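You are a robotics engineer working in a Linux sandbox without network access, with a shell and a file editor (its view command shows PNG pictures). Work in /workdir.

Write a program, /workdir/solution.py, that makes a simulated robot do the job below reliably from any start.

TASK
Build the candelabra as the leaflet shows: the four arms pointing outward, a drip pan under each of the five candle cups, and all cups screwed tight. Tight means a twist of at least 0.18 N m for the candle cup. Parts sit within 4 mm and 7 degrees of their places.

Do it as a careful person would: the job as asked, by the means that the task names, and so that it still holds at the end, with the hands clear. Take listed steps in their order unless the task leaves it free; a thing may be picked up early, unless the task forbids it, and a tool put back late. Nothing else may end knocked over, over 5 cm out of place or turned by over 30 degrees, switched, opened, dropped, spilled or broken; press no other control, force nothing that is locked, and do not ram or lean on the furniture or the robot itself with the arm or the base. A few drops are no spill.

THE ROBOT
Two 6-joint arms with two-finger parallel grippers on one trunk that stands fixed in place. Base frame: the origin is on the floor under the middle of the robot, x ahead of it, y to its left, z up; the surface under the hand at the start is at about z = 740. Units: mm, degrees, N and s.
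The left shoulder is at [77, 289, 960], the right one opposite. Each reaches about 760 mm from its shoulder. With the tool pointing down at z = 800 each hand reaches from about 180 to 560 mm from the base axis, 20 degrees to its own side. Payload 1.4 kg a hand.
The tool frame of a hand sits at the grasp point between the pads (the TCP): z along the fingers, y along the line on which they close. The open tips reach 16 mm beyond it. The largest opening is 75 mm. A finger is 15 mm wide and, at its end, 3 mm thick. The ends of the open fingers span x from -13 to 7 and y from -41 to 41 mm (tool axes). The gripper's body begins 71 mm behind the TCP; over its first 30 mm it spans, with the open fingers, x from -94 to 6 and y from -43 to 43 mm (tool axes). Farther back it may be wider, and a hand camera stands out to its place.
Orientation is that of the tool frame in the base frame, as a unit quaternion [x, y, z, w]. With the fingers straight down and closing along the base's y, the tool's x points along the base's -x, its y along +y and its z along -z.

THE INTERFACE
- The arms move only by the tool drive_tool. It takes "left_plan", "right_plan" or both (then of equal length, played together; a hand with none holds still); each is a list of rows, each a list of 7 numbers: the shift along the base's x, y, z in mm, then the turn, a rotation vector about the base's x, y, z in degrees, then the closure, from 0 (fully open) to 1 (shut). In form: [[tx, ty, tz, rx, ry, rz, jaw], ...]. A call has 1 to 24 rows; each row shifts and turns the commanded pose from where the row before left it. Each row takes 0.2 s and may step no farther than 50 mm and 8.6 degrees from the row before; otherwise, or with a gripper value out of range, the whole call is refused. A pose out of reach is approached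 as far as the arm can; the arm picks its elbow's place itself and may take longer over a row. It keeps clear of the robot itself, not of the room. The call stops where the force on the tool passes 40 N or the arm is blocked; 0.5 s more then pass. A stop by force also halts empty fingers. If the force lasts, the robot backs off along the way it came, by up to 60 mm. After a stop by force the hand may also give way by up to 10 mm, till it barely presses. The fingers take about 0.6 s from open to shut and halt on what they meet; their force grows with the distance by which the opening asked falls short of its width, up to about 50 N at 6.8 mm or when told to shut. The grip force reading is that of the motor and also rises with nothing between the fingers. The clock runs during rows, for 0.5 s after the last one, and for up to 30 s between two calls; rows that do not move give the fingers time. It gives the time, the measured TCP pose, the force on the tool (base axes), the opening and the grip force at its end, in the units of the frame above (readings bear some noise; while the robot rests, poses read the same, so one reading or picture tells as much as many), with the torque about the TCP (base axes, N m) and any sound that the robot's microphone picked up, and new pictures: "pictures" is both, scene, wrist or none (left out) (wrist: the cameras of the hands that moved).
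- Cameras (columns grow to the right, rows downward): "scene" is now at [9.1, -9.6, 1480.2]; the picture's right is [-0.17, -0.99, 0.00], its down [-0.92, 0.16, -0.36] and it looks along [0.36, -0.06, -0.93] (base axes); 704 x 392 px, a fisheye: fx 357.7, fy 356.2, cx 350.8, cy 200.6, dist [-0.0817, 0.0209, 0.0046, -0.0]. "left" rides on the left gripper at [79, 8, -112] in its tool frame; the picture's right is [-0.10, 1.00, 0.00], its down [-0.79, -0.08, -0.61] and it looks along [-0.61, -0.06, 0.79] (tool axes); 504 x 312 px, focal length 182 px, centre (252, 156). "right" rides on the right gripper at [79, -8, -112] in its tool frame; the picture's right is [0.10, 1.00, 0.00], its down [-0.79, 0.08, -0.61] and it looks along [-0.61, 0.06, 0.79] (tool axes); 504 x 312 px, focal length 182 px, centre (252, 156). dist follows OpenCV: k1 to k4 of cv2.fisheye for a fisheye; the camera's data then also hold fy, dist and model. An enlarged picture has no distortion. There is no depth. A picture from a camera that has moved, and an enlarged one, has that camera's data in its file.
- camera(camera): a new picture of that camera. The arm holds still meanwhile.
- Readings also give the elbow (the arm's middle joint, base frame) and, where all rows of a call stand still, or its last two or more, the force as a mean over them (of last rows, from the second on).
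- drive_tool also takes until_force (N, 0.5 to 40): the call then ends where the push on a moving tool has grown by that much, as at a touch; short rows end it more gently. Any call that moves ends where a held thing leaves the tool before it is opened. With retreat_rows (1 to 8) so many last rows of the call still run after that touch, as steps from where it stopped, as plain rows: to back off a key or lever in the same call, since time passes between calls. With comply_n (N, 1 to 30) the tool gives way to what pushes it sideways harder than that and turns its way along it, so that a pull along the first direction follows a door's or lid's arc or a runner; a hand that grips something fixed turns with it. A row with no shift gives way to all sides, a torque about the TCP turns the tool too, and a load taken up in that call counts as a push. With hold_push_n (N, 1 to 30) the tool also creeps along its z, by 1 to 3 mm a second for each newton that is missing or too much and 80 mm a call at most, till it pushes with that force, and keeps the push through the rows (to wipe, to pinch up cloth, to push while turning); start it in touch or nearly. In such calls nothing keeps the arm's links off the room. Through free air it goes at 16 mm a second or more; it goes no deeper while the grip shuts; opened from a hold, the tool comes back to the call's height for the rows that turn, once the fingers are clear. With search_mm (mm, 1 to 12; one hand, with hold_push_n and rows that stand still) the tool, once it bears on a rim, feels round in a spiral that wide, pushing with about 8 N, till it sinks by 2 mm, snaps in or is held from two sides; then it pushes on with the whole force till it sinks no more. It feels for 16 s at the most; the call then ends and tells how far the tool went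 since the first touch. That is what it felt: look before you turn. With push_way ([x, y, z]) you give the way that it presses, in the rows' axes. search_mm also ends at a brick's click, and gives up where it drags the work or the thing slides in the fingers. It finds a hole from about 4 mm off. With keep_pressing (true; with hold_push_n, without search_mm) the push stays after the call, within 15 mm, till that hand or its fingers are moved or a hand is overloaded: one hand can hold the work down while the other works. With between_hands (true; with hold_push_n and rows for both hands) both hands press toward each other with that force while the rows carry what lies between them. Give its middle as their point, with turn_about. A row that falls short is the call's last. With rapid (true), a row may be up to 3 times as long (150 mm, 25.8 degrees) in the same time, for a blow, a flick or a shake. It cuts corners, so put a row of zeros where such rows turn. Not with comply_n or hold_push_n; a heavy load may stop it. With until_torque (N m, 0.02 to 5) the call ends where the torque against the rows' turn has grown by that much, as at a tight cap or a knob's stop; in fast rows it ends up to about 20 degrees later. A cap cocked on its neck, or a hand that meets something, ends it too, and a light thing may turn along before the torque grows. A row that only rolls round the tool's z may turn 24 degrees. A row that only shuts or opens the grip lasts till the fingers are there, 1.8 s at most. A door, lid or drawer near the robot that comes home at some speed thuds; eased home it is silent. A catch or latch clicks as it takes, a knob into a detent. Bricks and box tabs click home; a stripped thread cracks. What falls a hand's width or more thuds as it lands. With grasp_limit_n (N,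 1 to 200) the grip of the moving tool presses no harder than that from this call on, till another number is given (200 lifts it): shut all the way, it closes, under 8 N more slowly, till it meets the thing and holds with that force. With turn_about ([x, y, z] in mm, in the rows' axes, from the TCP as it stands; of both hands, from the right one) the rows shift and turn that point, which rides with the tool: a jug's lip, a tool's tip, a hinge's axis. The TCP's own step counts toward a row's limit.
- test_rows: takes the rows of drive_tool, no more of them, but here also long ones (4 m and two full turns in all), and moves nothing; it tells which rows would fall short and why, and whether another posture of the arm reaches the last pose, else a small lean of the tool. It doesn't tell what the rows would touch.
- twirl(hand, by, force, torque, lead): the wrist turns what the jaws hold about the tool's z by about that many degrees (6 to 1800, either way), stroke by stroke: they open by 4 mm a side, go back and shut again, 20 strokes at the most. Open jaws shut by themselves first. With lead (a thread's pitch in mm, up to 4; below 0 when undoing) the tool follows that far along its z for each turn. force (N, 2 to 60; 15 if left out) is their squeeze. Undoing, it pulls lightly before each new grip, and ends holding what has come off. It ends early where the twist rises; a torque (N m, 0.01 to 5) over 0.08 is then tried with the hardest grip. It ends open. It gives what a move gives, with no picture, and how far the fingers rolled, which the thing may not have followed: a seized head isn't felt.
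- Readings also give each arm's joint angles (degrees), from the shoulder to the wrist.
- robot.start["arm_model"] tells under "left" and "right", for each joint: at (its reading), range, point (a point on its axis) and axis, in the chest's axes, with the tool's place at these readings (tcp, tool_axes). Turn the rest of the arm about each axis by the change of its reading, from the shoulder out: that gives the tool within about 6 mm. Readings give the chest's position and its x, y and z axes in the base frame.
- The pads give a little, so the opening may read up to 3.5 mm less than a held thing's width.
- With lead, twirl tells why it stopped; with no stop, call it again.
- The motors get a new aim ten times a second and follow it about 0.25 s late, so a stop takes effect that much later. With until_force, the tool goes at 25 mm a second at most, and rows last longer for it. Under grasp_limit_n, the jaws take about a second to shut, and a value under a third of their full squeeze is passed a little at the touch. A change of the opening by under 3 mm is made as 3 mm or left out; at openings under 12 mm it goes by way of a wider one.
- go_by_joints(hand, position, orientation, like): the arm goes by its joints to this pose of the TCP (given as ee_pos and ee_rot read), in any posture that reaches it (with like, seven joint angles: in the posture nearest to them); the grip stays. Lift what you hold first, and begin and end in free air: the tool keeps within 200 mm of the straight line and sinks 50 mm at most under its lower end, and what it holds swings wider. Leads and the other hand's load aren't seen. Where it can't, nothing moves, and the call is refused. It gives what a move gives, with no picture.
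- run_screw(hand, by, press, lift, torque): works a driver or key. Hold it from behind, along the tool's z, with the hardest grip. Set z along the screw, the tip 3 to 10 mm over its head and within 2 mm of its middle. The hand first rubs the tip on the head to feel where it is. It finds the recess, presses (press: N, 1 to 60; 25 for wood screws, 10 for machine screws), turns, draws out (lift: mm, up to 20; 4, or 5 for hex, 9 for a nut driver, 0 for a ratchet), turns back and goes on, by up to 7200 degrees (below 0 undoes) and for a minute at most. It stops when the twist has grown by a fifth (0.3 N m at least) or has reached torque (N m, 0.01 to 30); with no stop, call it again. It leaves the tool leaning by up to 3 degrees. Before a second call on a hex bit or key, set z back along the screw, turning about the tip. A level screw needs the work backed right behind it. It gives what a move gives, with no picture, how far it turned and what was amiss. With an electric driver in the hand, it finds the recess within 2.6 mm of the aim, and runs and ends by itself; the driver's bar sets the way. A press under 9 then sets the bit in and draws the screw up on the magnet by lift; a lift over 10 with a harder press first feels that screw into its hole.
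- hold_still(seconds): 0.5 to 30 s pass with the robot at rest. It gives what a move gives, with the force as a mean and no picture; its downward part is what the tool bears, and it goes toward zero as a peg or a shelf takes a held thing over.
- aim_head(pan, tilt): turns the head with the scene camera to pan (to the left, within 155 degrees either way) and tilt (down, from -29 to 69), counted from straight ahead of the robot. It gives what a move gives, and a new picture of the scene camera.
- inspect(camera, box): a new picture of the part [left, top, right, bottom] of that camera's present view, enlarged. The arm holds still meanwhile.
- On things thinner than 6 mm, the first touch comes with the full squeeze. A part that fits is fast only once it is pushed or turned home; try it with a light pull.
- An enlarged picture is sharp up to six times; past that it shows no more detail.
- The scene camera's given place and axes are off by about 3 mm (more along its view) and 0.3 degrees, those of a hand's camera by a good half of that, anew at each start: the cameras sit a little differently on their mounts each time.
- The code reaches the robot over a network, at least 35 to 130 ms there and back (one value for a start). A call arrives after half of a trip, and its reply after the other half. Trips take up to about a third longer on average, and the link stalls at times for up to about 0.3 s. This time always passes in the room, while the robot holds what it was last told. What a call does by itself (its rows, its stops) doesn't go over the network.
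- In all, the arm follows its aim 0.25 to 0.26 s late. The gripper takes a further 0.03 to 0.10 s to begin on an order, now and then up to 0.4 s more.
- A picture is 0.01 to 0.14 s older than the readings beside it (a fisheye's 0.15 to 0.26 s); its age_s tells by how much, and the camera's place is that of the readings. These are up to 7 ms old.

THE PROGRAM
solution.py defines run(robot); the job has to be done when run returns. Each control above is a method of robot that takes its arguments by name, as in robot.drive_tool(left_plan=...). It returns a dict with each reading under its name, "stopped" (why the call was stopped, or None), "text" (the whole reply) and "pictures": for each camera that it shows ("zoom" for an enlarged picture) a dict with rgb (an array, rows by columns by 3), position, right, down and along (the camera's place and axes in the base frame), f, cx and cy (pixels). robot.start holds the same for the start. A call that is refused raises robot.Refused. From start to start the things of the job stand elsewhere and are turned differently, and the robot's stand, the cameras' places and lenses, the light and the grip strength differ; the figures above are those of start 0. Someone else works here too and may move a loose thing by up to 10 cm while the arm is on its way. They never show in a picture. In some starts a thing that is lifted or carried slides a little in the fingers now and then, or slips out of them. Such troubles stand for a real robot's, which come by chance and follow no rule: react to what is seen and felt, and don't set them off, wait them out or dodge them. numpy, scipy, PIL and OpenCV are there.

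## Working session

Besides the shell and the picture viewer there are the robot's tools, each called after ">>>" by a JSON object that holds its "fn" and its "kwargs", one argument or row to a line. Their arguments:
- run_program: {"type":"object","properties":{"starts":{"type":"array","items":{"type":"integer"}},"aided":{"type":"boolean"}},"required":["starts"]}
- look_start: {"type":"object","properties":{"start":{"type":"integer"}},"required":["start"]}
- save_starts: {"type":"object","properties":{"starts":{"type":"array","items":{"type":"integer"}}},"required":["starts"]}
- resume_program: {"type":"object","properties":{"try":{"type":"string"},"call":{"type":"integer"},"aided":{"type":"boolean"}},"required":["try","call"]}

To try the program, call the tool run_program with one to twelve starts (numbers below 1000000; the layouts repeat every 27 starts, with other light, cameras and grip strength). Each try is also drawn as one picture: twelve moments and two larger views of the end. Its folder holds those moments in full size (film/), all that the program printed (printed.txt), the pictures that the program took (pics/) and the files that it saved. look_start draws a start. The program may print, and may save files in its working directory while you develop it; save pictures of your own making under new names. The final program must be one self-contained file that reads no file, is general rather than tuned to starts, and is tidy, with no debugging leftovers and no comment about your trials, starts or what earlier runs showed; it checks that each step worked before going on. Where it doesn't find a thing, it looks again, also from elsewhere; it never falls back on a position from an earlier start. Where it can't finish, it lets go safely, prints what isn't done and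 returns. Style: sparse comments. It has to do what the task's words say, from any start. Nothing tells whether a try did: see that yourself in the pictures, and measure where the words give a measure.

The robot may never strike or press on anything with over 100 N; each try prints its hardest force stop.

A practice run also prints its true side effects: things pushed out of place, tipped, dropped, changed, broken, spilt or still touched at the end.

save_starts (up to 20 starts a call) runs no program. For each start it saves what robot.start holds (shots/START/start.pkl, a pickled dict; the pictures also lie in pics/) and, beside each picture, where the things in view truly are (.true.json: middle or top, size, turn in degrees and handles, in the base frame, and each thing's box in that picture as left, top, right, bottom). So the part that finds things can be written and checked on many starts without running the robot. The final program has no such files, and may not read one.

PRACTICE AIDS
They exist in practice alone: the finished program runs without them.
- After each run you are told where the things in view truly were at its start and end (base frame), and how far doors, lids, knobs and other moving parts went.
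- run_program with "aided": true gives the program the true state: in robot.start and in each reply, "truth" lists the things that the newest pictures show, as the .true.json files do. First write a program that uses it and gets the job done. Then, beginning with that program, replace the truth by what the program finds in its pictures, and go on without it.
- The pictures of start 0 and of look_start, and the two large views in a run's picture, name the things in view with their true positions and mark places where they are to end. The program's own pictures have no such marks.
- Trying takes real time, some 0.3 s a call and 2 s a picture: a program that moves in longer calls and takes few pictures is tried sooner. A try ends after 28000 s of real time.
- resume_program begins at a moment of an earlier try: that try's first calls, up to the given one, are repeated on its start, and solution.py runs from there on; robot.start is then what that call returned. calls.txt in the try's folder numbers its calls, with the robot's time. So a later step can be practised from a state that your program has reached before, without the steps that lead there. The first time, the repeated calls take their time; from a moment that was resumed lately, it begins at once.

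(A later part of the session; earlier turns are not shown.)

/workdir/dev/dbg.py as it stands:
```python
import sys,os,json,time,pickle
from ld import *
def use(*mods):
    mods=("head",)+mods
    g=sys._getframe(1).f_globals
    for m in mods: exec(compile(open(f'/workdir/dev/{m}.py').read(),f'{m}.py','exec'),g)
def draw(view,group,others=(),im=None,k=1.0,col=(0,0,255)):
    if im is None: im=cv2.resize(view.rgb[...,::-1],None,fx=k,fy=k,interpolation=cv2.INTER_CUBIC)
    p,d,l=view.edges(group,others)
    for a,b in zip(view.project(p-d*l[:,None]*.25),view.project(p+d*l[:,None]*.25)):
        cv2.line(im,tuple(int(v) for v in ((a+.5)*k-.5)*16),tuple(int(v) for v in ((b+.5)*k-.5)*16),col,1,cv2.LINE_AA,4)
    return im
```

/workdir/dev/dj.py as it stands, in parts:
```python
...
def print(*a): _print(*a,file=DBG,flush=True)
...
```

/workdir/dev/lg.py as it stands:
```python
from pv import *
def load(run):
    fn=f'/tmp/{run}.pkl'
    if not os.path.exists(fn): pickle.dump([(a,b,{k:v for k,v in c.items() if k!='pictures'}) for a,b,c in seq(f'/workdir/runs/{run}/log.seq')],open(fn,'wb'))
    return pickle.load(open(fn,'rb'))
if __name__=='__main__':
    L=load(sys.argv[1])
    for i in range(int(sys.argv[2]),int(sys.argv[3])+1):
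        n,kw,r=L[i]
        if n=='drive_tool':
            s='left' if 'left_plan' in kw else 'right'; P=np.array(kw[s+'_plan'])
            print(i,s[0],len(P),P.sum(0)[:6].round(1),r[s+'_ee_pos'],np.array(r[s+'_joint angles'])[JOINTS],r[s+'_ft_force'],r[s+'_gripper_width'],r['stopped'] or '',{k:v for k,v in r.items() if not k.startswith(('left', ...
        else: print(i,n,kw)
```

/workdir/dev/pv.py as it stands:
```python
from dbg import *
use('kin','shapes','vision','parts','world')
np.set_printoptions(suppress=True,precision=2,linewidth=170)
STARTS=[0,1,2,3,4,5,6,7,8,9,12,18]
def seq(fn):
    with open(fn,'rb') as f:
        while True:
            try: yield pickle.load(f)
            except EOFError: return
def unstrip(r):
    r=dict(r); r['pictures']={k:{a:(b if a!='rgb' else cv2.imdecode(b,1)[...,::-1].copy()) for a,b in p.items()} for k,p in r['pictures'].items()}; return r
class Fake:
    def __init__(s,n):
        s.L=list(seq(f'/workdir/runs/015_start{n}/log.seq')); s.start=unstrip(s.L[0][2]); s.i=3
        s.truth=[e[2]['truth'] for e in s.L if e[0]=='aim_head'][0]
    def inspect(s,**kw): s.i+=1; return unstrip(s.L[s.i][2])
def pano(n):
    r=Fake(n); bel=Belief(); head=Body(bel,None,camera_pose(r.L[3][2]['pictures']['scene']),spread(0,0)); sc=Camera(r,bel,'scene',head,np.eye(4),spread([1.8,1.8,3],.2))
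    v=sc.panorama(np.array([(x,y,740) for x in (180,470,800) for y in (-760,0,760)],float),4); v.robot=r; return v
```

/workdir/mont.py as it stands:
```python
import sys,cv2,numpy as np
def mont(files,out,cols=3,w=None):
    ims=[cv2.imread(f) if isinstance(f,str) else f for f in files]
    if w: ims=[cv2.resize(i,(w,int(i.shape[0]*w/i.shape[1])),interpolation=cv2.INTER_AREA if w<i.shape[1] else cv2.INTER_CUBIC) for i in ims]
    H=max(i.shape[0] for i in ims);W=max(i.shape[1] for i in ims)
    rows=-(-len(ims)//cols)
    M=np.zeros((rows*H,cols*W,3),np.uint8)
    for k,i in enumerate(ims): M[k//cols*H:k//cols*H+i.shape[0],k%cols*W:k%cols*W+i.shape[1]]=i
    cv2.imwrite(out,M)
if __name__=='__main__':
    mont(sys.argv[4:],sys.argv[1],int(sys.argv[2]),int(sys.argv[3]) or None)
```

View /workdir/runs/016_start1/film.png

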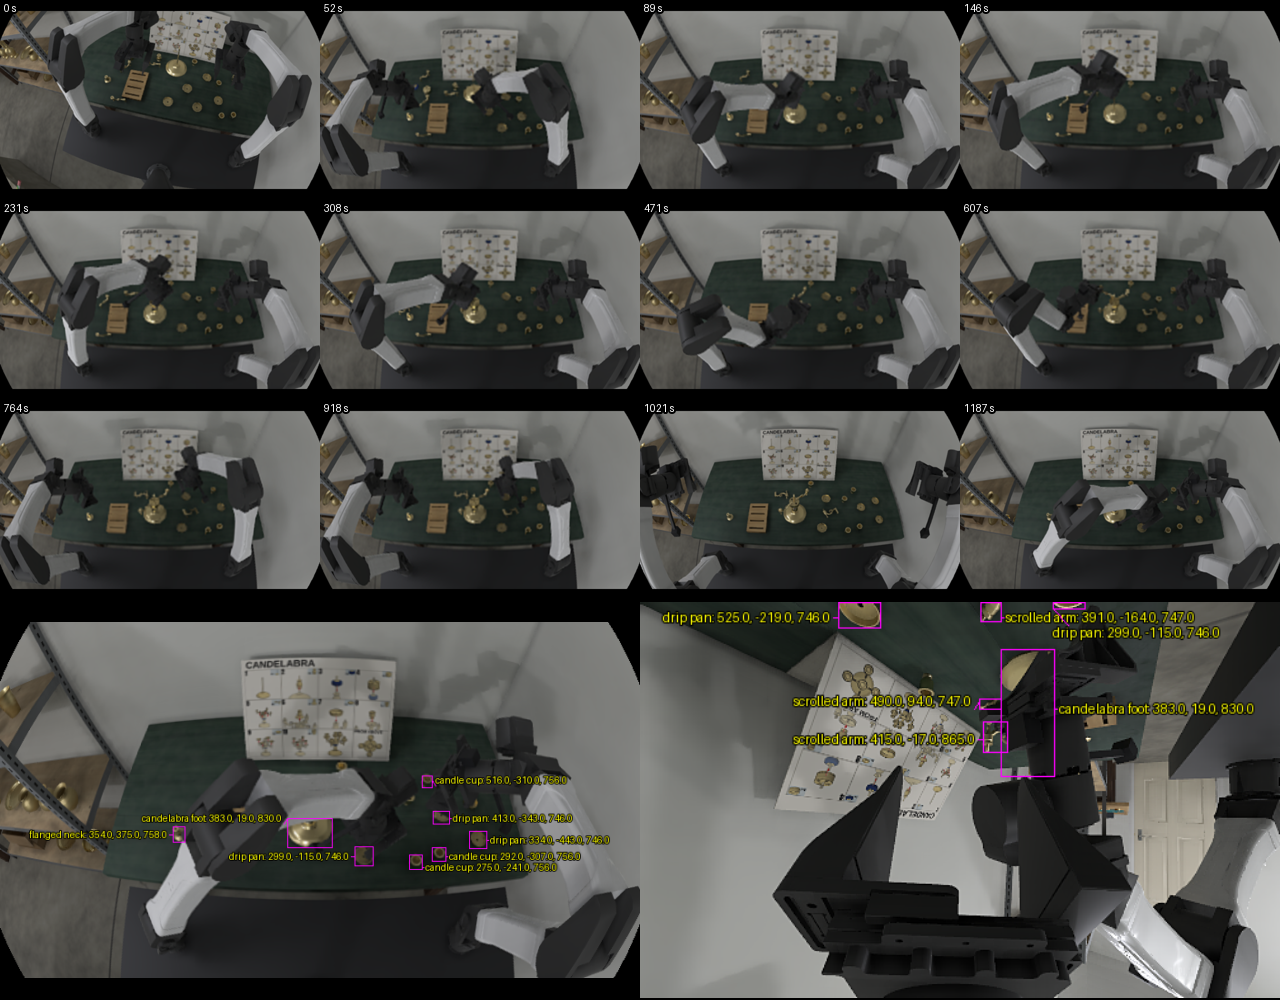

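```bash
cd /workdir/runs/016_start1; awk '$1=="p" && $2>=93 && $2<=162 || ($1+0>=93 && $1+0<=162)' dbg.txt | cut -c1-200; cd /workdir/dev; python3 lg.py 016_start1 103 148 | grep -v inspect | cut -c1-220
```

```text
93 t106 INSERT stem [377.  20. 774.]
     p 94 l 13 [372.2  27.4 974. ] st [ 2.2 -5.1  3. ] F [ 1.9 -1.9 -1.2] T 0.03 w 28.3 off [ -0.89   3.14 175.42]
     p 95 l 1 [373.2  23.7 973.9] st [ 2.9 -4.7  3.4] F [-0.7  1.3 -2.6] T -0.05 w 28.3 off [ -0.03  -0.51 175.34]
     p 100 l 3 [373.8  25.1 952.2] st [ 3.3 -4.3  2.6] F [-0.4  0.1 -0.8] T -0.02 w 28.3 off [  0.17  -0.4  153.64]
103 t112   measure [  2.17 154.08   0.49] [ -2.06   0.72 154.08] sd [0.29 0.44 0.55] F [-0.4  0.1 -0.8] w 28.3
     p 104 l 1 [375.2  24.7 946.8] st [ 3.3 -3.4  3.4] F [-0.1  0.2 -0.9] T 0.01 w 28.3 off [  0.78  -0.69 148.43]
     p 105 l 1 [375.8  25.6 945.9] st [ 2.8 -3.5  3.1] F [ 0.2  0.1 -1. ] T -0.03 w 28.3 off [  1.22   0.15 147.55]
     p 106 l 1 [375.   25.1 944.6] st [ 3.  -3.2  4. ] F [ 0.2 -0.8 -1.6] T -0.03 w 28.3 off [  0.47  -0.35 146.27]
     p 107 l 1 [375.7  25.3 945.3] st [ 2.6 -3.   4.2] F [-0.9  2.2 -2.6] T -0.05 w 28.3 off [  1.32  -0.21 146.93]
     p 108 l 1 [375.6  25.3 945.7] st [ 2.4 -2.9  3.9] F [ 1.  -1.  -1.7] T -0.02 w 28.3 off [  1.11  -0.3  147.38]
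     p 109 l 1 [376.6  25.1 944.7] st [ 2.1 -2.8  2.1] F [-0.3  0.7 -0.6] T 0.01 w 28.3 off [  2.16  -0.57 146.39]
     p 110 l 1 [377.4  24.  943.4] st [ 2.3 -1.9  0.3] F [-0.5 -0.8  2.3] T 0.03 w 28.3 off [  3.15  -1.71 145.17]
     p 111 l 1 [377.1  23.6 943.9] st [ 3.3 -2.5  2.4] F [ 0.  -0.5 -1.3] T -0.02 w 28.3 off [  2.73  -1.99 145.6 ]
113 t119   measure [  3.95 145.4    0.56] [  3.54  -1.75 145.4 ] sd [0.32 0.53 0.56] F [ 0.  -0.5 -1.3] w 28.3
     p 114 l 1 [379.1  22.4 943.3] st [ 2.5 -2.6  2.7] F [-1.   2.3 -2.2] T 0.01 w 28.3 off [  5.25  -3.23 144.95]
     p 115 l 2 [375.1  26.2 949.3] st [ 2.3 -2.9  4.6] F [ 0.3 -0.5 -1.7] T 0.02 w 28.3 off [  0.92   0.62 150.88]
     p 116 l 1 [375.4  25.2 951.6] st [ 2.  -2.4  4.1] F [ 0.  -0.6 -3.2] T 0.02 w 28.3 off [  1.06  -0.68 153.17]
119 t122   measure [  1.35 153.15   0.35] [ -0.4   -1.36 153.15] sd [0.29 0.41 0.55] F [ 0.  -0.6 -3.2] w 28.3
     p 120 l 1 [374.1  26.  948.2] st [ 3.  -2.7  3.6] F [ 0.8 -1.  -0.7] T 0.0 w 28.3 off [ -0.44   0.27 149.77]
     p 121 l 1 [375.7  26.9 946.2] st [ 2.3 -3.9  2.9] F [-0.2 -0.6  0. ] T 0.03 w 28.3 off [  1.35   1.01 147.84]
     p 122 l 1 [375.3  25.4 945. ] st [ 2.3 -3.6  3.3] F [-0.3 -0.2 -1.4] T 0.02 w 28.3 off [  0.99  -0.39 146.62]
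     p 123 l 1 [375.7  25.6 945.8] st [ 1.7 -3.4  3.2] F [-1.3  1.8 -2.6] T 0.0 w 28.3 off [  1.33  -0.08 147.34]
     p 124 l 1 [375.   25.1 945.7] st [ 2.  -2.8  3.1] F [ 1.6 -0.2 -0.9] T 0.0 w 28.3 off [  0.56  -0.71 147.25]
     p 125 l 1 [374.7  25.4 943.4] st [ 3.  -3.2  2.5] F [ 0.7 -0.3 -1.2] T 0.03 w 28.3 off [  0.42  -0.32 145.  ]
     p 126 l 1 [375.1  25.5 942.1] st [ 3.4 -3.4  0.9] F [-2.2  1.6  5.3] T 0.01 w 28.3 off [  0.77  -0.26 143.68]
     p 127 l 1 [375.   25.6 942.1] st [ 2.9 -3.   1.7] F [-1.1 -0.4  3.5] T 0.01 w 28.3 off [  0.67  -0.09 143.68]
129 t128   measure [  1.49 144.15   0.37] [  1.47  -0.17 144.15] sd [0.28 0.46 0.53] F [-1.1 -0.4  3.5] w 28.3
     p 130 l 1 [375.3  25.5 943.8] st [ 3.  -2.   2.6] F [-1.3  1.3 -3.1] T -0.01 w 28.3 off [  1.33  -0.36 145.34]
     p 131 l 1 [375.8  26.3 950.6] st [ 2.  -2.3  3. ] F [-1.7  0.7 -2.3] T 0.0 w 28.3 off [  1.91   0.36 152.13]
     p 132 l 1 [375.1  25.2 950.5] st [ 1.9 -1.4  3.6] F [ 0.1  0.4 -2.3] T -0.03 w 28.3 off [  1.25  -0.77 152.02]
     p 133 l 1 [374.7  26.6 950.7] st [ 2. -2.  4.] F [ 0.4 -0.9 -0.9] T 0.0 w 28.3 off [  0.59   0.51 152.24]
136 t132   measure [  0.36 151.88   0.37] [ -0.13   0.28 151.88] sd [0.26 0.4  0.51] F [ 0.4 -0.9 -0.9] w 28.3
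     p 137 l 1 [375.5  26.7 947.9] st [ 2.6 -2.7  3.6] F [ 1.3  0.4 -1. ] T 0.01 w 28.3 off [  1.29   0.6  149.48]
     p 138 l 1 [376.   25.7 945.9] st [ 2.8 -2.4  3.4] F [-2.7  1.1 -2.8] T 0.02 w 28.3 off [  1.73  -0.34 147.37]
     p 139 l 1 [376.5  26.2 944.8] st [ 2.4 -2.6  4.1] F [ 1.1 -0.9 -1.4] T 0.05 w 28.3 off [  2.42   0.07 146.38]
     p 140 l 1 [376.3  25.5 945.1] st [ 2.3 -2.   4.4] F [-0.5 -0.6 -1.4] T 0.01 w 28.3 off [  2.18  -0.61 146.67]
     p 141 l 1 [376.   26.5 945.9] st [ 2.5 -2.5  4.1] F [-0.8 -0.3 -2.1] T 0.01 w 28.3 off [  1.83   0.46 147.42]
     p 142 l 1 [376.8  26.2 944.5] st [ 2.6 -2.3  2.6] F [-0.6  1.2 -1.1] T 0.02 w 28.3 off [  2.6    0.17 145.99]
     p 143 l 1 [378.4  24.5 943. ] st [ 2.  -0.8  0.9] F [0.1 0.2 0.3] T 0.0 w 28.3 off [  4.39  -1.63 144.55]
     p 144 l 1 [380.2  22.6 942.7] st [ 1.2  0.9 -2.1] F [-2.7  0.8  2.4] T -0.04 w 28.3 off [  6.39  -3.73 144.35]
     p 145 l 1 [379.7  22.3 943.7] st [ 3.2 -2.2  2.4] F [-2.1  2.  -2.2] T 0.0 w 28.3 off [  5.53  -3.62 145.21]
147 t139   measure [  7.37 145.36   0.8 ] [  6.83  -2.83 145.35] sd [0.38 0.72 0.5 ] F [-2.1  2.  -2.2] w 28.3
     p 148 l 1 [381.5  23.5 944.9] st [ 2.1 -2.4  2.5] F [-0.3  1.4 -1.9] T 0.0 w 28.3 off [  7.65  -2.33 146.47]
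     p 149 l 2 [374.7  26.7 950.9] st [ 2.4 -2.9  2.7] F [ 1.6 -0.8 -1.5] T -0.06 w 28.3 off [  0.84   0.78 152.43]
     p 150 l 1 [374.5  26.4 951.3] st [ 2.7 -3.1  2.6] F [ 1.   0.  -0.5] T -0.01 w 28.3 off [  0.41   0.21 152.78]
153 t142   measure [  0.89 152.59   0.37] [ -0.8   -0.42 152.59] sd [0.26 0.41 0.49] F [ 1.   0.  -0.5] w 28.3
     p 154 l 1 [373.5  25.8 946.5] st [ 3.1 -3.   3.7] F [ 0.4 -1.3 -0.7] T -0.01 w 28.3 off [ -0.92  -0.18 148.04]
     p 155 l 1 [374.1  25.7 944.1] st [ 3.2 -2.9  3.2] F [ 0.1  0.3 -0.5] T 0.01 w 28.3 off [ -0.26  -0.39 145.63]
     p 156 l 1 [374.3  25.7 941.4] st [ 3.8 -3.   3. ] F [-0.5 -0.4 -1.8] T 0.01 w 28.3 off [ -0.03  -0.3  142.93]
     p 157 l 1 [375.5  26.3 937.6] st [ 3.3 -3.7  4.1] F [-2.6  1.8 -1.5] T 0.01 w 28.3 off [  1.07   0.5  139.1 ]
159 t146   measure [  0.7  139.33   0.45] [  0.7   -0.04 139.33] sd [0.27 0.43 0.47] F [-2.6  1.8 -1.5] w 28.3
     p 160 l 18 [373.4  26.  852.6] st [ 5.8 -3.6  4.9] F [-0.4  0.3 -0.8] T -0.02 w 28.3 off [-1.04  0.34 54.08]
     p 161 l 1 [373.1  26.1 849.1] st [ 6.7 -3.7  5.6] F [-2.   1.4 -1.2] T -0.02 w 28.3 off [-1.32  0.46 50.64]
     p 162 l 1 [373.5  26.2 845.4] st [ 7.  -3.6  6.7] F [-2.5  1.3 -0.3] T 0.0 w 28.3 off [-0.91  0.67 46.9 ]
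162 t152   inserted [ 1.15 46.9   1.51] [-2.5  1.3 -0.3]
104 l 1 [ 2.6 -0.9 -4.7 -0.1 -0.5  0.1] [368.3, -2.1, 977.1] [ 45.1   3.8 111.7  17.   91.4  -2. ] [-0.1, 0.2, -0.9] 28.3  
105 l 1 [ 0.1  0.8 -1.3 -0.3  0.1  0.2] [369.0, -1.2, 976.1] [ 44.9   3.9 111.8  17.   91.   -2. ] [0.2, 0.1, -1.0] 28.3  
106 l 1 [-0.6 -0.1 -0.3 -0.1 -0.1  0.2] [368.2, -1.7, 974.9] [ 45.    3.8 112.3  16.4  91.1  -2. ] [0.2, -0.8, -1.6] 28.3  
107 l 1 [ 0.2  0.4  0.9 -0.2 -0.   0.3] [368.8, -1.5, 975.7] [ 45.    3.7 112.3  16.2  91.4  -1.8] [-0.9, 2.2, -2.6] 28.3  
108 l 1 [-0.4  0.2  0.1 -0.   0.3 -0.1] [368.7, -1.4, 976.1] [ 44.9   3.6 112.4  16.2  91.   -1.4] [1.0, -1.0, -1.7] 28.3  
109 l 1 [ 0.8 -0.2 -2.8  0.2 -0.1  0. ] [369.8, -1.7, 975.1] [ 44.8   3.8 112.5  15.9  91.   -1.4] [-0.3, 0.7, -0.6] 28.3  
110 l 1 [ 0.8 -0.2 -2.8  0.2 -0.1  0. ] [370.4, -2.7, 974.1] [ 44.9   3.8 113.   14.8  91.2  -1.5] [-0.5, -0.8, 2.3] 28.3  
111 l 1 [ 0.7 -1.   2.4  0.2 -0.1  0. ] [370.1, -3.2, 974.4] [ 45.    4.  112.5  15.5  91.3  -1.5] [0.0, -0.5, -1.3] 28.3  
114 l 1 [ 0.6 -2.  -0.1  0.2 -0.1  0. ] [371.5, -5.0, 974.0] [ 45.3   4.5 112.   15.5  91.9  -1.7] [-1.0, 2.3, -2.2] 28.3  
115 l 2 [-3.9  3.7  7.6 -0.1  0.7 -0.4] [367.7, -1.0, 979.7] [ 45.1   3.5 111.3  17.9  91.6  -1.5] [0.3, -0.5, -1.7] 28.3  
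116 l 1 [-0.1 -0.3  1.9 -0.5  0.  -0.3] [367.9, -1.9, 982.1] [ 44.9   3.4 110.9  18.1  90.8  -1.7] [0.0, -0.6, -3.2] 28.3  
120 l 1 [ 1.1  1.1 -4.   0.1 -0.4  0.3] [368.0, -0.5, 978.6] [ 44.8   3.5 111.8  17.3  91.   -1.8] [0.8, -1.0, -0.7] 28.3  
121 l 1 [ 1.1 -0.4 -2.5 -0.1 -0.2  0.2] [369.7, 0.4, 976.8] [ 44.6   3.4 112.4  16.4  90.9  -1.9] [-0.2, -0.6, 0.0] 28.3  
122 l 1 [-0.6 -1.3 -0.7  0.2  0.   0. ] [369.1, -1.2, 975.6] [ 45.    3.6 112.5  16.1  91.3  -1.8] [-0.3, -0.2, -1.4] 28.3  
123 l 1 [-0.   0.3  0.5  0.   0.2  0. ] [369.6, -1.0, 976.2] [ 44.9   3.8 112.1  16.6  91.2  -1.8] [-1.3, 1.8, -2.6] 28.3  
124 l 1 [-0.5  0.1 -0.1 -0.1  0.  -0.1] [368.8, -1.5, 976.2] [ 44.9   3.7 112.1  16.5  91.2  -1.6] [1.6, -0.2, -0.9] 28.3  
125 l 1 [ 0.8 -0.2 -2.9  0.2 -0.1  0. ] [368.6, -1.3, 973.9] [ 45.1   3.8 112.6  16.   91.6  -1.7] [0.7, -0.3, -1.2] 28.3  
126 l 1 [ 0.8 -0.1 -2.8  0.2 -0.1  0. ] [369.0, -1.2, 972.6] [ 45.    3.9 112.8  15.6  91.4  -1.7] [-2.2, 1.6, 5.3] 28.3  
127 l 1 [-0.6  0.6  0.8  0.2 -0.1  0. ] [368.9, -1.0, 972.6] [ 45.    3.8 112.8  15.7  91.3  -1.7] [-1.1, -0.4, 3.5] 28.3  
130 l 1 [-0.1  0.6  2.   0.2 -0.1  0. ] [368.7, -1.4, 973.8] [ 45.1   3.9 112.4  16.1  91.7  -1.9] [-1.3, 1.3, -3.1] 28.3  
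131 l 1 [-0.5  0.8  7.3 -0.5  0.1 -0. ] [369.1, -0.3, 980.7] [ 45.    3.3 111.7  17.2  91.5  -1.9] [-1.7, 0.7, -2.3] 28.3  
132 l 1 [-0.9 -0.3  0.4 -0.2  0.3 -0. ] [368.3, -1.5, 980.6] [ 45.2   3.3 111.6  17.3  91.6  -1.9] [0.1, 0.4, -2.3] 28.3  
133 l 1 [-0.1  0.9  0.5 -0.3  0.4  0.1] [368.1, -0.0, 980.7] [ 44.8   3.2 111.5  17.7  90.9  -1.8] [0.4, -0.9, -0.9] 28.3  
137 l 1 [ 2.  -0.4 -2.7 -0.  -0.4  0.1] [369.4, 0.3, 978.4] [ 44.7   3.3 112.2  16.6  91.2  -1.7] [1.3, 0.4, -1.0] 28.3  
138 l 1 [ 0.7 -0.8 -2.4  0.1 -0.1 -0.1] [370.0, -0.8, 976.2] [ 44.7   3.7 112.2  16.4  91.1  -1.8] [-2.7, 1.1, -2.8] 28.3  
139 l 1 [ 0.1  0.3 -0.2 -0.1 -0.3 -0. ] [370.5, -0.3, 975.3] [ 44.7   3.6 112.7  15.7  91.1  -1.8] [1.1, -0.9, -1.4] 28.3  
140 l 1 [-0.4 -0.2  0.7  0.2  0.  -0.2] [370.2, -1.0, 975.6] [ 44.8   3.6 112.6  15.8  91.2  -2.2] [-0.5, -0.6, -1.4] 28.3  
141 l 1 [-0.1  0.5  0.4  0.   0.2  0.2] [370.0, -0.0, 976.3] [ 44.7   3.6 112.2  16.4  91.1  -2.1] [-0.8, -0.3, -2.1] 28.3  
142 l 1 [ 0.9 -0.2 -3.   0.2 -0.1  0. ] [370.8, -0.4, 974.8] [ 44.7   3.8 112.4  16.1  91.1  -2.1] [-0.6, 1.2, -1.1] 28.3  
143 l 1 [ 0.8 -0.2 -2.9  0.2 -0.1  0. ] [372.2, -2.1, 973.6] [ 44.8   4.  112.7  15.   91.3  -2.2] [0.1, 0.2, 0.3] 28.3  
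144 l 1 [ 0.9 -0.2 -3.   0.2 -0.1  0. ] [373.8, -4.0, 973.6] [ 44.8   4.2 112.9  14.   91.3  -2.2] [-2.7, 0.8, 2.4] 28.3  
145 l 1 [ 1.7 -3.5  4.9  0.2 -0.1 -0. ] [373.5, -4.5, 974.0] [ 44.9   5.  111.4  16.   91.4  -2.2] [-2.1, 2.0, -2.2] 28.3  
148 l 1 [-0.5  0.2  1.3  0.2 -0.1  0. ] [374.1, -4.1, 975.2] [ 45.    4.9 111.1  16.3  91.7  -2.6] [-0.3, 1.4, -1.9] 28.3  
```

```bash
cd /workdir/runs/016_start1; awk '($1=="p"||$1=="m") && $2>=258 && $2<=278 || ($1+0>=258 && $1+0<=278)' dbg.txt | cut -c1-180; cd /workdir/dev; python3 lg.py 016_start1 258 276 | grep -v inspect | cut -c1-200; tail -qn1 /workdir/runs/016_start*/dbg.txt | cut -c1-250
```

```text
     m 258 right foot q0.92 n23 [ 0.04  0.   -0.  ] [-0.01  0.   -0.  ] 
     m 258 right hub q0.86 n62 [ 0.18  0.71 -0.69] [ 0.38 -0.07 -0.24] 
258 t237   measure [ 0.5  -0.49  0.25] [ 0.47  0.17 -0.49] sd [0.25 0.32 0.28] F [ 1.2 -0.6  0.3] w 61.9
258 t237 TAKE arm [611. 340. 766.] left lean 20 head -46 cost 3.9 open 23
     p 259 l 23 [600.  354.9 826.9] st [ 0.5 -1.8 -2.4] F [4.3 0.3 0. ] T -0.01 w 22.8
     p 260 l 1 [596.4 351.1 822.3] st [ 1.7 -0.7 -0.6] F [ 3.6  0.6 -0.8] T 0.01 w 22.8
     m 261 left arm q0.78 n54 [7.57 1.51 0.78] [ 0.16 -0.77  0.06] 
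     p 262 l 4 [606.5 347.  780.7] st [ 1.8 -0.8 -1.6] F [-4.5 -0.2  0.5] T 0.0 w 22.8
     m 263 left arm q0.75 n89 [ 2.46 -0.74 -3.08] [-0.24  0.23 -0.1 ] 
     p 264 l 4 [610.9 344.3 761.3] st [ 1.1 -0.8 -1.2] F [-4.3 -0.8  0.1] T -0.01 w 22.8
     p 265 l 2 [611.3 344.6 760.8] st [ 0.7 -1.1 -0.7] F [-4.   0.  -0.1] T 0.0 w 6.3
265 t250   width 6.3 7.2 [-4.   0.  -0.1]
     p 266 l 7 [599.9 354.1 819.2] st [ 3.4 -1.6  2.3] F [-0.9 -0.2 -1.2] T 0.02 w 6.3
     m 267 left arm q0.70 n60 [ 1.74 -1.4  -0.42] [ 0.61  0.54 -0.39] 
267 t252 INSERT arm [387.  13. 839.]
     p 269 l 27 [420.2 -10.3 921.6] st [-4.6  4.3 -8.6] F [ 2.8 -1.2  7.5] T -0.05 w 7.3 off [14.61 -4.91 60.1 ]
     p 270 l 3 [420.1 -12.2 917.7] st [-16.3  10.8 -15.2] F [ 2.1 -0.8  8.4] T -0.03 w 7.3 off [14.49 -7.1  55.97]
     m 271 left arm q0.40 n37 [-0.2   0.09  0.18] [-0.78  0.98 -1.44] BAD
     m 271 left arm q0.38 n31 [ 2.01 -2.65  5.5 ] [-1.79 -0.25 -1.99] BAD
271 t260   inserted [16.15 55.96  3.47] [ 2.1 -0.8  8.4]
271 t260 TROUBLE the arm slipped ['fill_one', 'insert', 'insert', 'check_hold']
271 t260 PUT arm
     p 272 l 19 [392.2 502.3 805.1] st [-3.1  2.7 -1.5] F [ 2.9 -0.7  5.4] T 0.0 w 7.3
     p 273 l 3 [398.6 499.9 813.2] st [ 3.3 -0.9  1.3] F [-2.  -0.4 -0.7] T 0.06 w 7.3
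     m 274 left arm q0.45 n41 [-0.9  -0.25  6.65] [-2.83  0.79 -0.45] BAD
     m 274 left arm q0.44 n42 [-0.95 -0.24  7.04] [-2.53  0.22 -0.44] BAD
     p 275 l 14 [400.7 500.1 806.4] st [0. 0. 0.] F [ 0.8 -0.4  0.1] T 0.06 w 7.3
     p 276 l 1 [401.  499.9 805.4] st [ 0.  -0.4 -2.1] F [-0.5 -0.4  4.7] T 0.01 w 7.3
     p 277 l 1 [402.3 499.3 805.5] st [ 2.3 -1.  -0.1] F [-3.3 -0.2  1.2] T -0.04 w 7.3
     p 278 l 2 [402.8 498.5 805.4] st [ 1.8 -0.3  0.1] F [-2.1 -0.5  0.8] T 0.02 w 23.1
259 l 23 [ 236.5  342.4 -145.1    3.6    0.     8.1] [616.0, 341.2, 842.3] [ -5.   58.5  49.3  51.3  75.7 -50.7] [4.3, 0.3, 0.0] 22.8  
260 l 1 [-2.4 -2.7 -3.1 -0.1  0.6 -0.2] [612.5, 337.4, 837.4] [ -4.7  58.2  51.   50.5  75.7 -50.6] [3.6, 0.6, -0.8] 22.8  
262 l 4 [ 14.7  -4.1 -40.6  -0.   -0.7  -0.2] [627.0, 333.4, 797.8] [ -4.2  64.1  48.7  46.1  75.7 -50.3] [-4.5, -0.2, 0.5] 22.8  
264 l 4 [  4.5  -3.  -21.1  -0.2   0.3   0. ] [632.3, 330.4, 776.3] [ -3.9  67.4  47.4  44.1  75.7 -50. ] [-4.3, -0.8, 0.1] 22.8  
265 l 2 [0. 0. 0. 0. 0. 0.] [632.7, 330.7, 775.8] [ -3.9  67.9  46.3  44.8  75.7 -50. ] [-4.0, 0.0, -0.1] 6.3  
266 l 7 [-9.5  9.7 61.2  0.2  0.  -0. ] [620.5, 341.0, 834.0] [ -5.   61.4  45.5  52.8  75.6 -51. ] [-0.9, -0.2, -1.2] 6.3  
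268 l 24 [-205.7 -373.8  133.5   -6.7    0.4    1.4] [415.9, -33.1, 971.0] [43.5 31.8 67.8 51.6 90.6 -2.6] [0.4, -0.5, 0.0] 7.0  
269 l 3 [ -6.6  -4.  -35.8  -0.8  -0.7   0. ] [416.2, -42.8, 942.6] [44.6 29.8 78.4 39.4 91.6 -2.2] [2.8, -1.2, 7.5] 7.3  
270 l 3 [-12.    4.4 -10.2   1.6   2.5   0.6] [415.9, -44.8, 939.0] [44.9 29.8 79.4 37.9 92.  -1.6] [2.1, -0.8, 8.4] 7.3  
272 l 19 [   5.2  545.2 -106.5   -0.6    3.4   74.1] [407.9, 508.4, 818.8] [-31.8  26.6 111.   18.4  87.3  -2.4] [2.9, -0.7, 5.4] 7.3  
273 l 3 [13.2 -8.  13.7  5.  -3.1  0.3] [414.7, 504.0, 829.6] [-28.6  23.5 114.1  14.3  93.2  -0.4] [-2.0, -0.4, -0.7] 7.3  
275 l 14 [ -0.2  -0.9 -68.   -0.2   0.2  -0. ] [416.8, 504.0, 823.1] [-28.4  24.3 114.9  12.   93.2  -0.4] [0.8, -0.4, 0.1] 7.3 stopped in row 4 (left hand): the force on the tool changed by as much a
276 l 1 [ 0.3 -0.6 -3.2 -0.1 -0.  -0. ] [417.1, 503.8, 822.0] [-28.4  24.4 114.9  12.   93.2  -0.4] [-0.5, -0.4, 4.7] 7.3  
real 4313 cpu 109 {'aim_head': (25, 69, 27), 'inspect': (558, 673, 0), 'drive_tool': (807, 3466, 1731)}
real 2849 cpu 376 {'aim_head': (8, 27, 9), 'drive_tool': (611, 2079, 1178), 'inspect': (317, 365, 0)}
real 3775 cpu 74 {'inspect': (406, 420, 0), 'drive_tool': (782, 3271, 1400), 'aim_head': (4, 13, 4)}
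real 7822 cpu 2233 {'aim_head': (25, 73, 27), 'drive_tool': (1115, 4798, 3506), 'inspect': (627, 718, 0)}
```

```bash
cd /workdir/runs/016_start1; awk '($1=="p"||$1=="m") && $2>=899 && $2<=910' dbg.txt | cut -c1-180; cd /workdir/dev; python3 lg.py 016_start1 899 910 | grep -v inspect | cut -c1-200; python3 /workdir/mont.py /tmp/m.png 2 500 /workdir/runs/016_start1/v026[1367].jpg /workdir/runs/016_start1/v027[01].jpg /workdir/runs/016_start1/v090[0-9].jpg; ls /workdir/runs/016_start1/v026* /workdir/runs/016_start1/v027* /workdir/runs/016_start1/v090*
```

```text
     p 899 r 12 [ 326.9 -234.   985.1] st [-0.   0.6 -1.4] F [-0.3 -0.2 -0.9] T -0.06 w 74.9
     p 901 l 27 [315.4 -81.5 848.3] st [ -29.3  -16.1 -270.1] F [-1.   1.4 -0.8] T -0.01 w 64.0
     p 902 l 6 [314.6 -81.5 847.3] st [ -59.9  -35.1 -295.3] F [ 0.2 -1.3  0.1] T -0.02 w 64.0
     m 903 left pan q0.81 n106 [ 0.25 -1.55  3.9 ] [-0.39 -0.03 -0.65] 
     p 904 l 7 [312.3 -82.1 840.5] st [ -84.5  -59.8 -358.1] F [-0.2 -0.7 -0.2] T 0.02 w 64.0
     m 905 left pan q0.76 n146 [-1.45  0.31  0.91] [ 0.28 -0.05 -1.47] 
     p 906 l 15 [308.8 -86.5 824.3] st [-103.9  -82.2 -422.5] F [-0.8  2.2  0.3] T 0.0 w 64.0
     p 907 l 9 [308.8 -86.6 824.4] st [-123.2 -104.5 -487.1] F [-0.1  1.8  0.5] T -0.02 w 64.0
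     p 908 l 2 [308.8 -86.9 824.1] st [-123.2 -104.2 -486.7] F [-0.3  0.7  0. ] T 0.02 w 0.0
     p 909 l 2 [309.1 -86.7 824.2] st [-123.5 -104.4 -486.8] F [-0.2  0.2  0. ] T 0.03 w 64.0
899 r 12 [  88.9  136.  -166.4    3.7   -0.8   69.7] [336.4, -238.9, 984.6] [ -1.8 -20.3 127.   41.5  55.  -45. ] [-0.3, -0.2, -0.9] 74.9  
900 l 24 [  96.4 -464.5 -285.8    6.    23.4  -70.2] [341.2, -87.3, 897.4] [54.2 32.9 82.1 38.5 90.9  1.2] [-1.7, 2.4, -0.5] 64.0  
901 l 3 [-66.3 -50.4 -59.    3.    1.4  -8.8] [305.1, -118.5, 864.0] [59.9 37.8 81.6 36.  91.3  1.8] [-1.0, 1.4, -0.8] 64.0  
902 l 6 [-31.5 -19.1 -26.2   1.5   0.   -3.9] [304.2, -118.6, 863.0] [60.1 37.8 81.8 35.8 91.3  1.8] [0.2, -1.3, 0.1] 64.0  
904 l 7 [-26.8 -27.  -67.4   1.   -0.1  -3.7] [302.1, -121.0, 858.4] [60.5 38.2 82.3 34.7 91.8  2. ] [-0.2, -0.7, -0.2] 64.0  
906 l 15 [-24.4 -27.4 -80.7   1.1   0.5  -3.6] [297.0, -125.9, 842.1] [61.4 39.9 83.2 32.3 91.9  2. ] [-0.8, 2.2, 0.3] 64.0  
907 l 9 [-19.3 -22.4 -64.5   1.    0.4  -3. ] [297.0, -126.0, 842.2] [61.4 39.9 83.2 32.3 91.9  2. ] [-0.1, 1.8, 0.5] 64.0  
908 l 2 [0. 0. 0. 0. 0. 0.] [297.0, -126.3, 841.8] [61.4 40.2 82.7 32.7 91.9  2. ] [-0.3, 0.7, 0.0] 0.0  
909 l 2 [0. 0. 0. 0. 0. 0.] [297.3, -126.1, 841.9] [61.4 40.2 82.7 32.7 91.9  2. ] [-0.2, 0.2, 0.0] 64.0  
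910 l 24 [ 48.7 448.6 314.4  -9.9 -18.5  58. ] [297.3, -126.1, 841.9] [61.4 40.2 82.7 32.7 91.9  2. ] [-0.2, 0.9, -0.2] 64.0  
/workdir/runs/016_start1/v0261.jpg
/workdir/runs/016_start1/v0263.jpg
/workdir/runs/016_start1/v0267.jpg
/workdir/runs/016_start1/v0271.jpg
/workdir/runs/016_start1/v0274.jpg
/workdir/runs/016_start1/v0903.jpg
/workdir/runs/016_start1/v0905.jpg
```

```bash
cd /workdir/dev; python3 - <<'E'
from lg import *
L=load('016_start1')
for i in (268,269,270,900,901,902,904,908,910,911,912):
    r=L[i][2]; t=r['text']
    print(i,[l[:400] for l in t.split('\n') if not l.startswith(('left_','right_','chest','head','clock','truth'))][:3], r.get('left_elbow'), r.get('right_ee_pos'))
m=L[0][2]['arm_model']['left']; print(m['range'],m['point'])
E
python3 /workdir/mont.py /tmp/m.png 2 600 /workdir/runs/016_start1/v026[37].jpg /workdir/runs/016_start1/v027[14].jpg
```

```text
268 ["left joints allow a turn about the tool's z of: [120.0, -120.0]"] [175.1, 189.9, 1184.1] [329.5, -243.4, 985.9]
269 ["left joints allow a turn about the tool's z of: [120.0, -120.0]"] [167.8, 194.0, 1188.8] [329.5, -243.4, 985.9]
270 ["left joints allow a turn about the tool's z of: [120.0, -120.0]"] [167.1, 193.1, 1189.1] [329.5, -243.4, 985.9]
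900 ["left joints allow a turn about the tool's z of: [120.0, -120.0]"] [156.0, 166.9, 1182.0] [336.2, -238.7, 984.4]
901 ['left hand out of reach, approached as far as the arm can: row 2 (row 2: the arm would meet the other arm; short by 10.0 mm and 1.0 degrees)', "left joints allow a turn about the tool's z of: [0.0, -120.0]"] [150.9, 143.1, 1169.0] [336.2, -238.7, 984.4]
902 ['left hand out of reach, approached as far as the arm can: row 1 (row 1: the arm would meet the other arm; short by 7.0 mm and 1.0 degrees)', "left joints allow a turn about the tool's z of: [0.0, -120.0]"] [150.9, 142.0, 1169.0] [336.2, -238.7, 984.4]
904 ['left hand out of reach, approached as far as the arm can: row 1 (row 1: the arm would meet the other arm; short by 6.0 mm and 0.0 degrees)', "left joints allow a turn about the tool's z of: [0.0, -120.0]"] [150.0, 140.8, 1167.9] [336.2, -238.7, 984.4]
908 ["left joints allow a turn about the tool's z of: [0.0, -120.0]"] [151.0, 133.0, 1162.0] [336.2, -238.7, 984.3]
910 ['left hand out of reach, approached as far as the arm can: row 1 (row 1: the arm would meet the other arm; short by 13.0 mm and 0.0 degrees)', "left joints allow a turn about the tool's z of: [0.0, -120.0]"] [151.0, 133.0, 1162.0] [336.2, -238.7, 984.3]
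911 ["left joints allow a turn about the tool's z of: [0.0, -80.0]"] [89.7, 182.0, 1203.9] [336.2, -238.7, 984.3]
912 ["left joints allow a turn about the tool's z of: [170.0, -80.0]"] [43.9, 343.0, 1216.1] [336.2, -238.7, 984.3]
[[-148.0, 173.0], [-88.0, 118.0], [0.0, 0.0], [2.0, 175.0], [-88.0, 88.0], [2.0, 178.0], [-118.0, 118.0]] [[60.0, 300.0, -40.9], [77.9, 291.1, 0.0], [77.9, 291.1, 0.0], [111.5, 274.3, 261.3], [337.2, 161.9, 263.3], [372.7, 144.2, 189.4], [337.3, 161.9, 154.0]]
```

View /tmp/m.png

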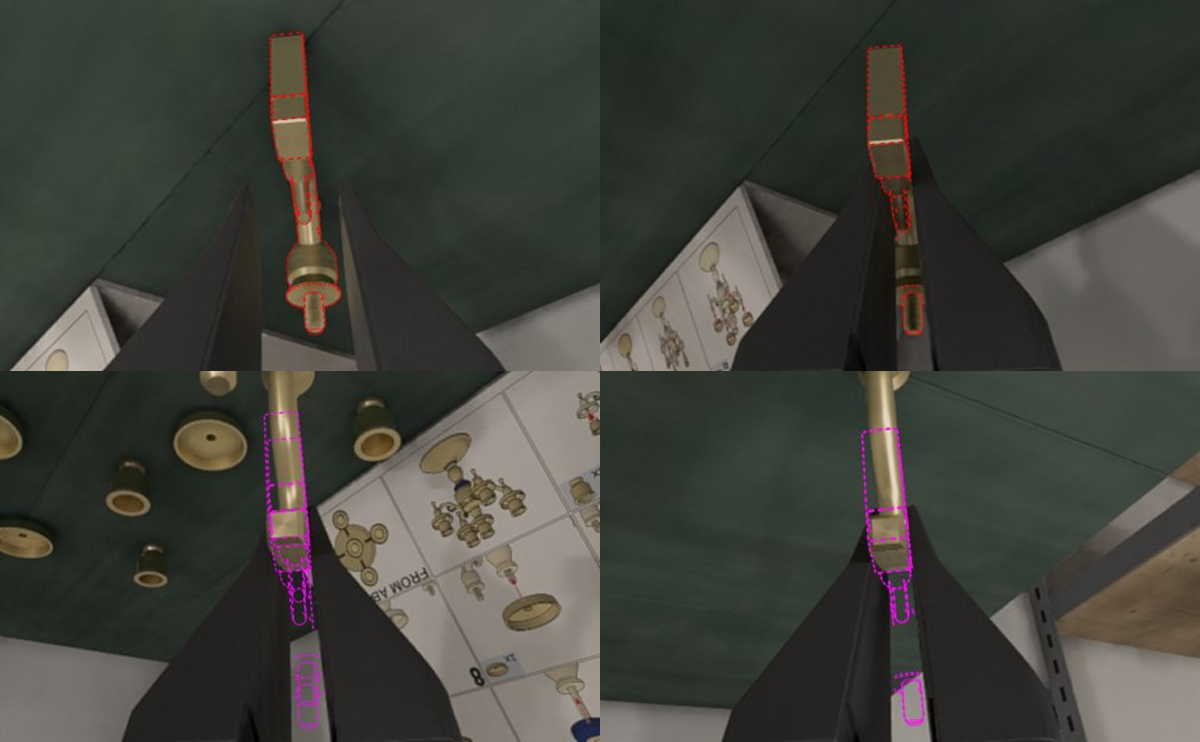

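```bash
cd /workdir/dev; cat pv.py; python3 - <<'E'
from lg import *
L=load('016_start1')
print(L[271][2]['truth'][:1])
for i in (258,263,267,271,274):
    print(i,[(t['name'][:8],t.get('middle',t.get('top')),t.get('turn')) for t in L[i][2]['truth'] if 'arm' in t['name'] or 'foot' in t['name']])
p=np.array(L[266][2]['left_ee_pos'])
for i in (268,269):
  for r in L[i][1]['left_plan']:
    p=p+r[:3]; print(i,p.round(0),np.round(r[3:6],1))
  print(L[i][2]['left_ee_pos'],L[i][2]['clock']-L[i-1][2]['clock']); p=np.array(L[i][2]['left_ee_pos'])
E
```

```text
from dbg import *
use('kin','shapes','vision','parts','world')
np.set_printoptions(suppress=True,precision=2,linewidth=170)
STARTS=[0,1,2,3,4,5,6,7,8,9,12,18]
def seq(fn):
    with open(fn,'rb') as f:
        while True:
            try: yield pickle.load(f)
            except EOFError: return
def unstrip(r):
    r=dict(r); r['pictures']={k:{a:(b if a!='rgb' else cv2.imdecode(b,1)[...,::-1].copy()) for a,b in p.items()} for k,p in r['pictures'].items()}; return r
class Fake:
    def __init__(s,n):
        s.L=list(seq(f'/workdir/runs/015_start{n}/log.seq')); s.start=unstrip(s.L[0][2]); s.i=3
        s.truth=[e[2]['truth'] for e in s.L if e[0]=='aim_head'][0]
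    def inspect(s,**kw): s.i+=1; return unstrip(s.L[s.i][2])
def pano(n):
    r=Fake(n); bel=Belief(); head=Body(bel,None,camera_pose(r.L[3][2]['pictures']['scene']),spread(0,0)); sc=Camera(r,bel,'scene',head,np.eye(4),spread([1.8,1.8,3],.2))
    v=sc.panorama(np.array([(x,y,740) for x in (180,470,800) for y in (-760,0,760)],float),4); v.robot=r; return v
[{'name': 'candelabra foot', 'centre': [383.0, 19.0, 830.0], 'size': [115.0, 115.0, 180.0], 'yaw': 2.0, 'tilt': 0, 'foot_top_z': [740.0, 920.0]}]
258 [('candelab', None, None), ('arm hub', None, None), ('scrolled', None, None), ('scrolled', None, None), ('scrolled', None, None), ('scrolled', None, None)]
263 [('candelab', None, None), ('arm hub', None, None), ('scrolled', None, None), ('scrolled', None, None), ('scrolled', None, None), ('scrolled', None, None)]
267 [('candelab', None, None), ('arm hub', None, None), ('scrolled', None, None), ('scrolled', None, None), ('scrolled', None, None), ('scrolled', None, None)]
271 [('candelab', None, None), ('arm hub', None, None), ('scrolled', None, None), ('scrolled', None, None), ('scrolled', None, None), ('scrolled', None, None)]
274 [('candelab', None, None), ('arm hub', None, None), ('scrolled', None, None), ('scrolled', None, None), ('scrolled', None, None), ('scrolled', None, None)]
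268 [615. 341. 864.] [ 0.   0.2 -0.1]
268 [608. 340. 893.] [0.  0.3 0. ]
268 [598. 340. 922.] [0.  0.3 0. ]
268 [586. 339. 950.] [0.  0.3 0. ]
268 [572. 338. 978.] [0.  0.3 0. ]
268 [572. 338. 978.] [0. 0. 0.]
268 [572. 313. 979.] [-0.1  0.1  0.1]
268 [571. 287. 979.] [-0.1  0.1  0.1]
268 [568. 261. 980.] [-0.1  0.1  0.1]
268 [564. 235. 980.] [-0.2  0.   0.1]
268 [558. 210. 980.] [-0.2 -0.   0.1]
268 [551. 185. 981.] [-0.3 -0.   0.1]
268 [543. 160. 981.] [-0.3 -0.1  0.1]
268 [533. 136. 981.] [-0.4 -0.1  0.1]
268 [523. 113. 981.] [-0.4 -0.1  0.1]
268 [511.  90. 981.] [-0.5 -0.1  0.1]
268 [498.  68. 981.] [-0.5 -0.1  0.1]
268 [483.  46. 981.] [-0.6 -0.1  0.1]
268 [468.  26. 980.] [-0.6 -0.1  0.1]
268 [451.   6. 980.] [-0.7 -0.1  0.1]
268 [434. -13. 980.] [-0.8 -0.1  0.1]
268 [416. -30. 979.] [-0.8 -0.1  0.1]
268 [416. -30. 979.] [0. 0. 0.]
268 [415. -33. 968.] [-0.3 -0.2  0. ]Traceback (most recent call last):
  File "<stdin>", line 10, in <module>
KeyError: 'clock'
```

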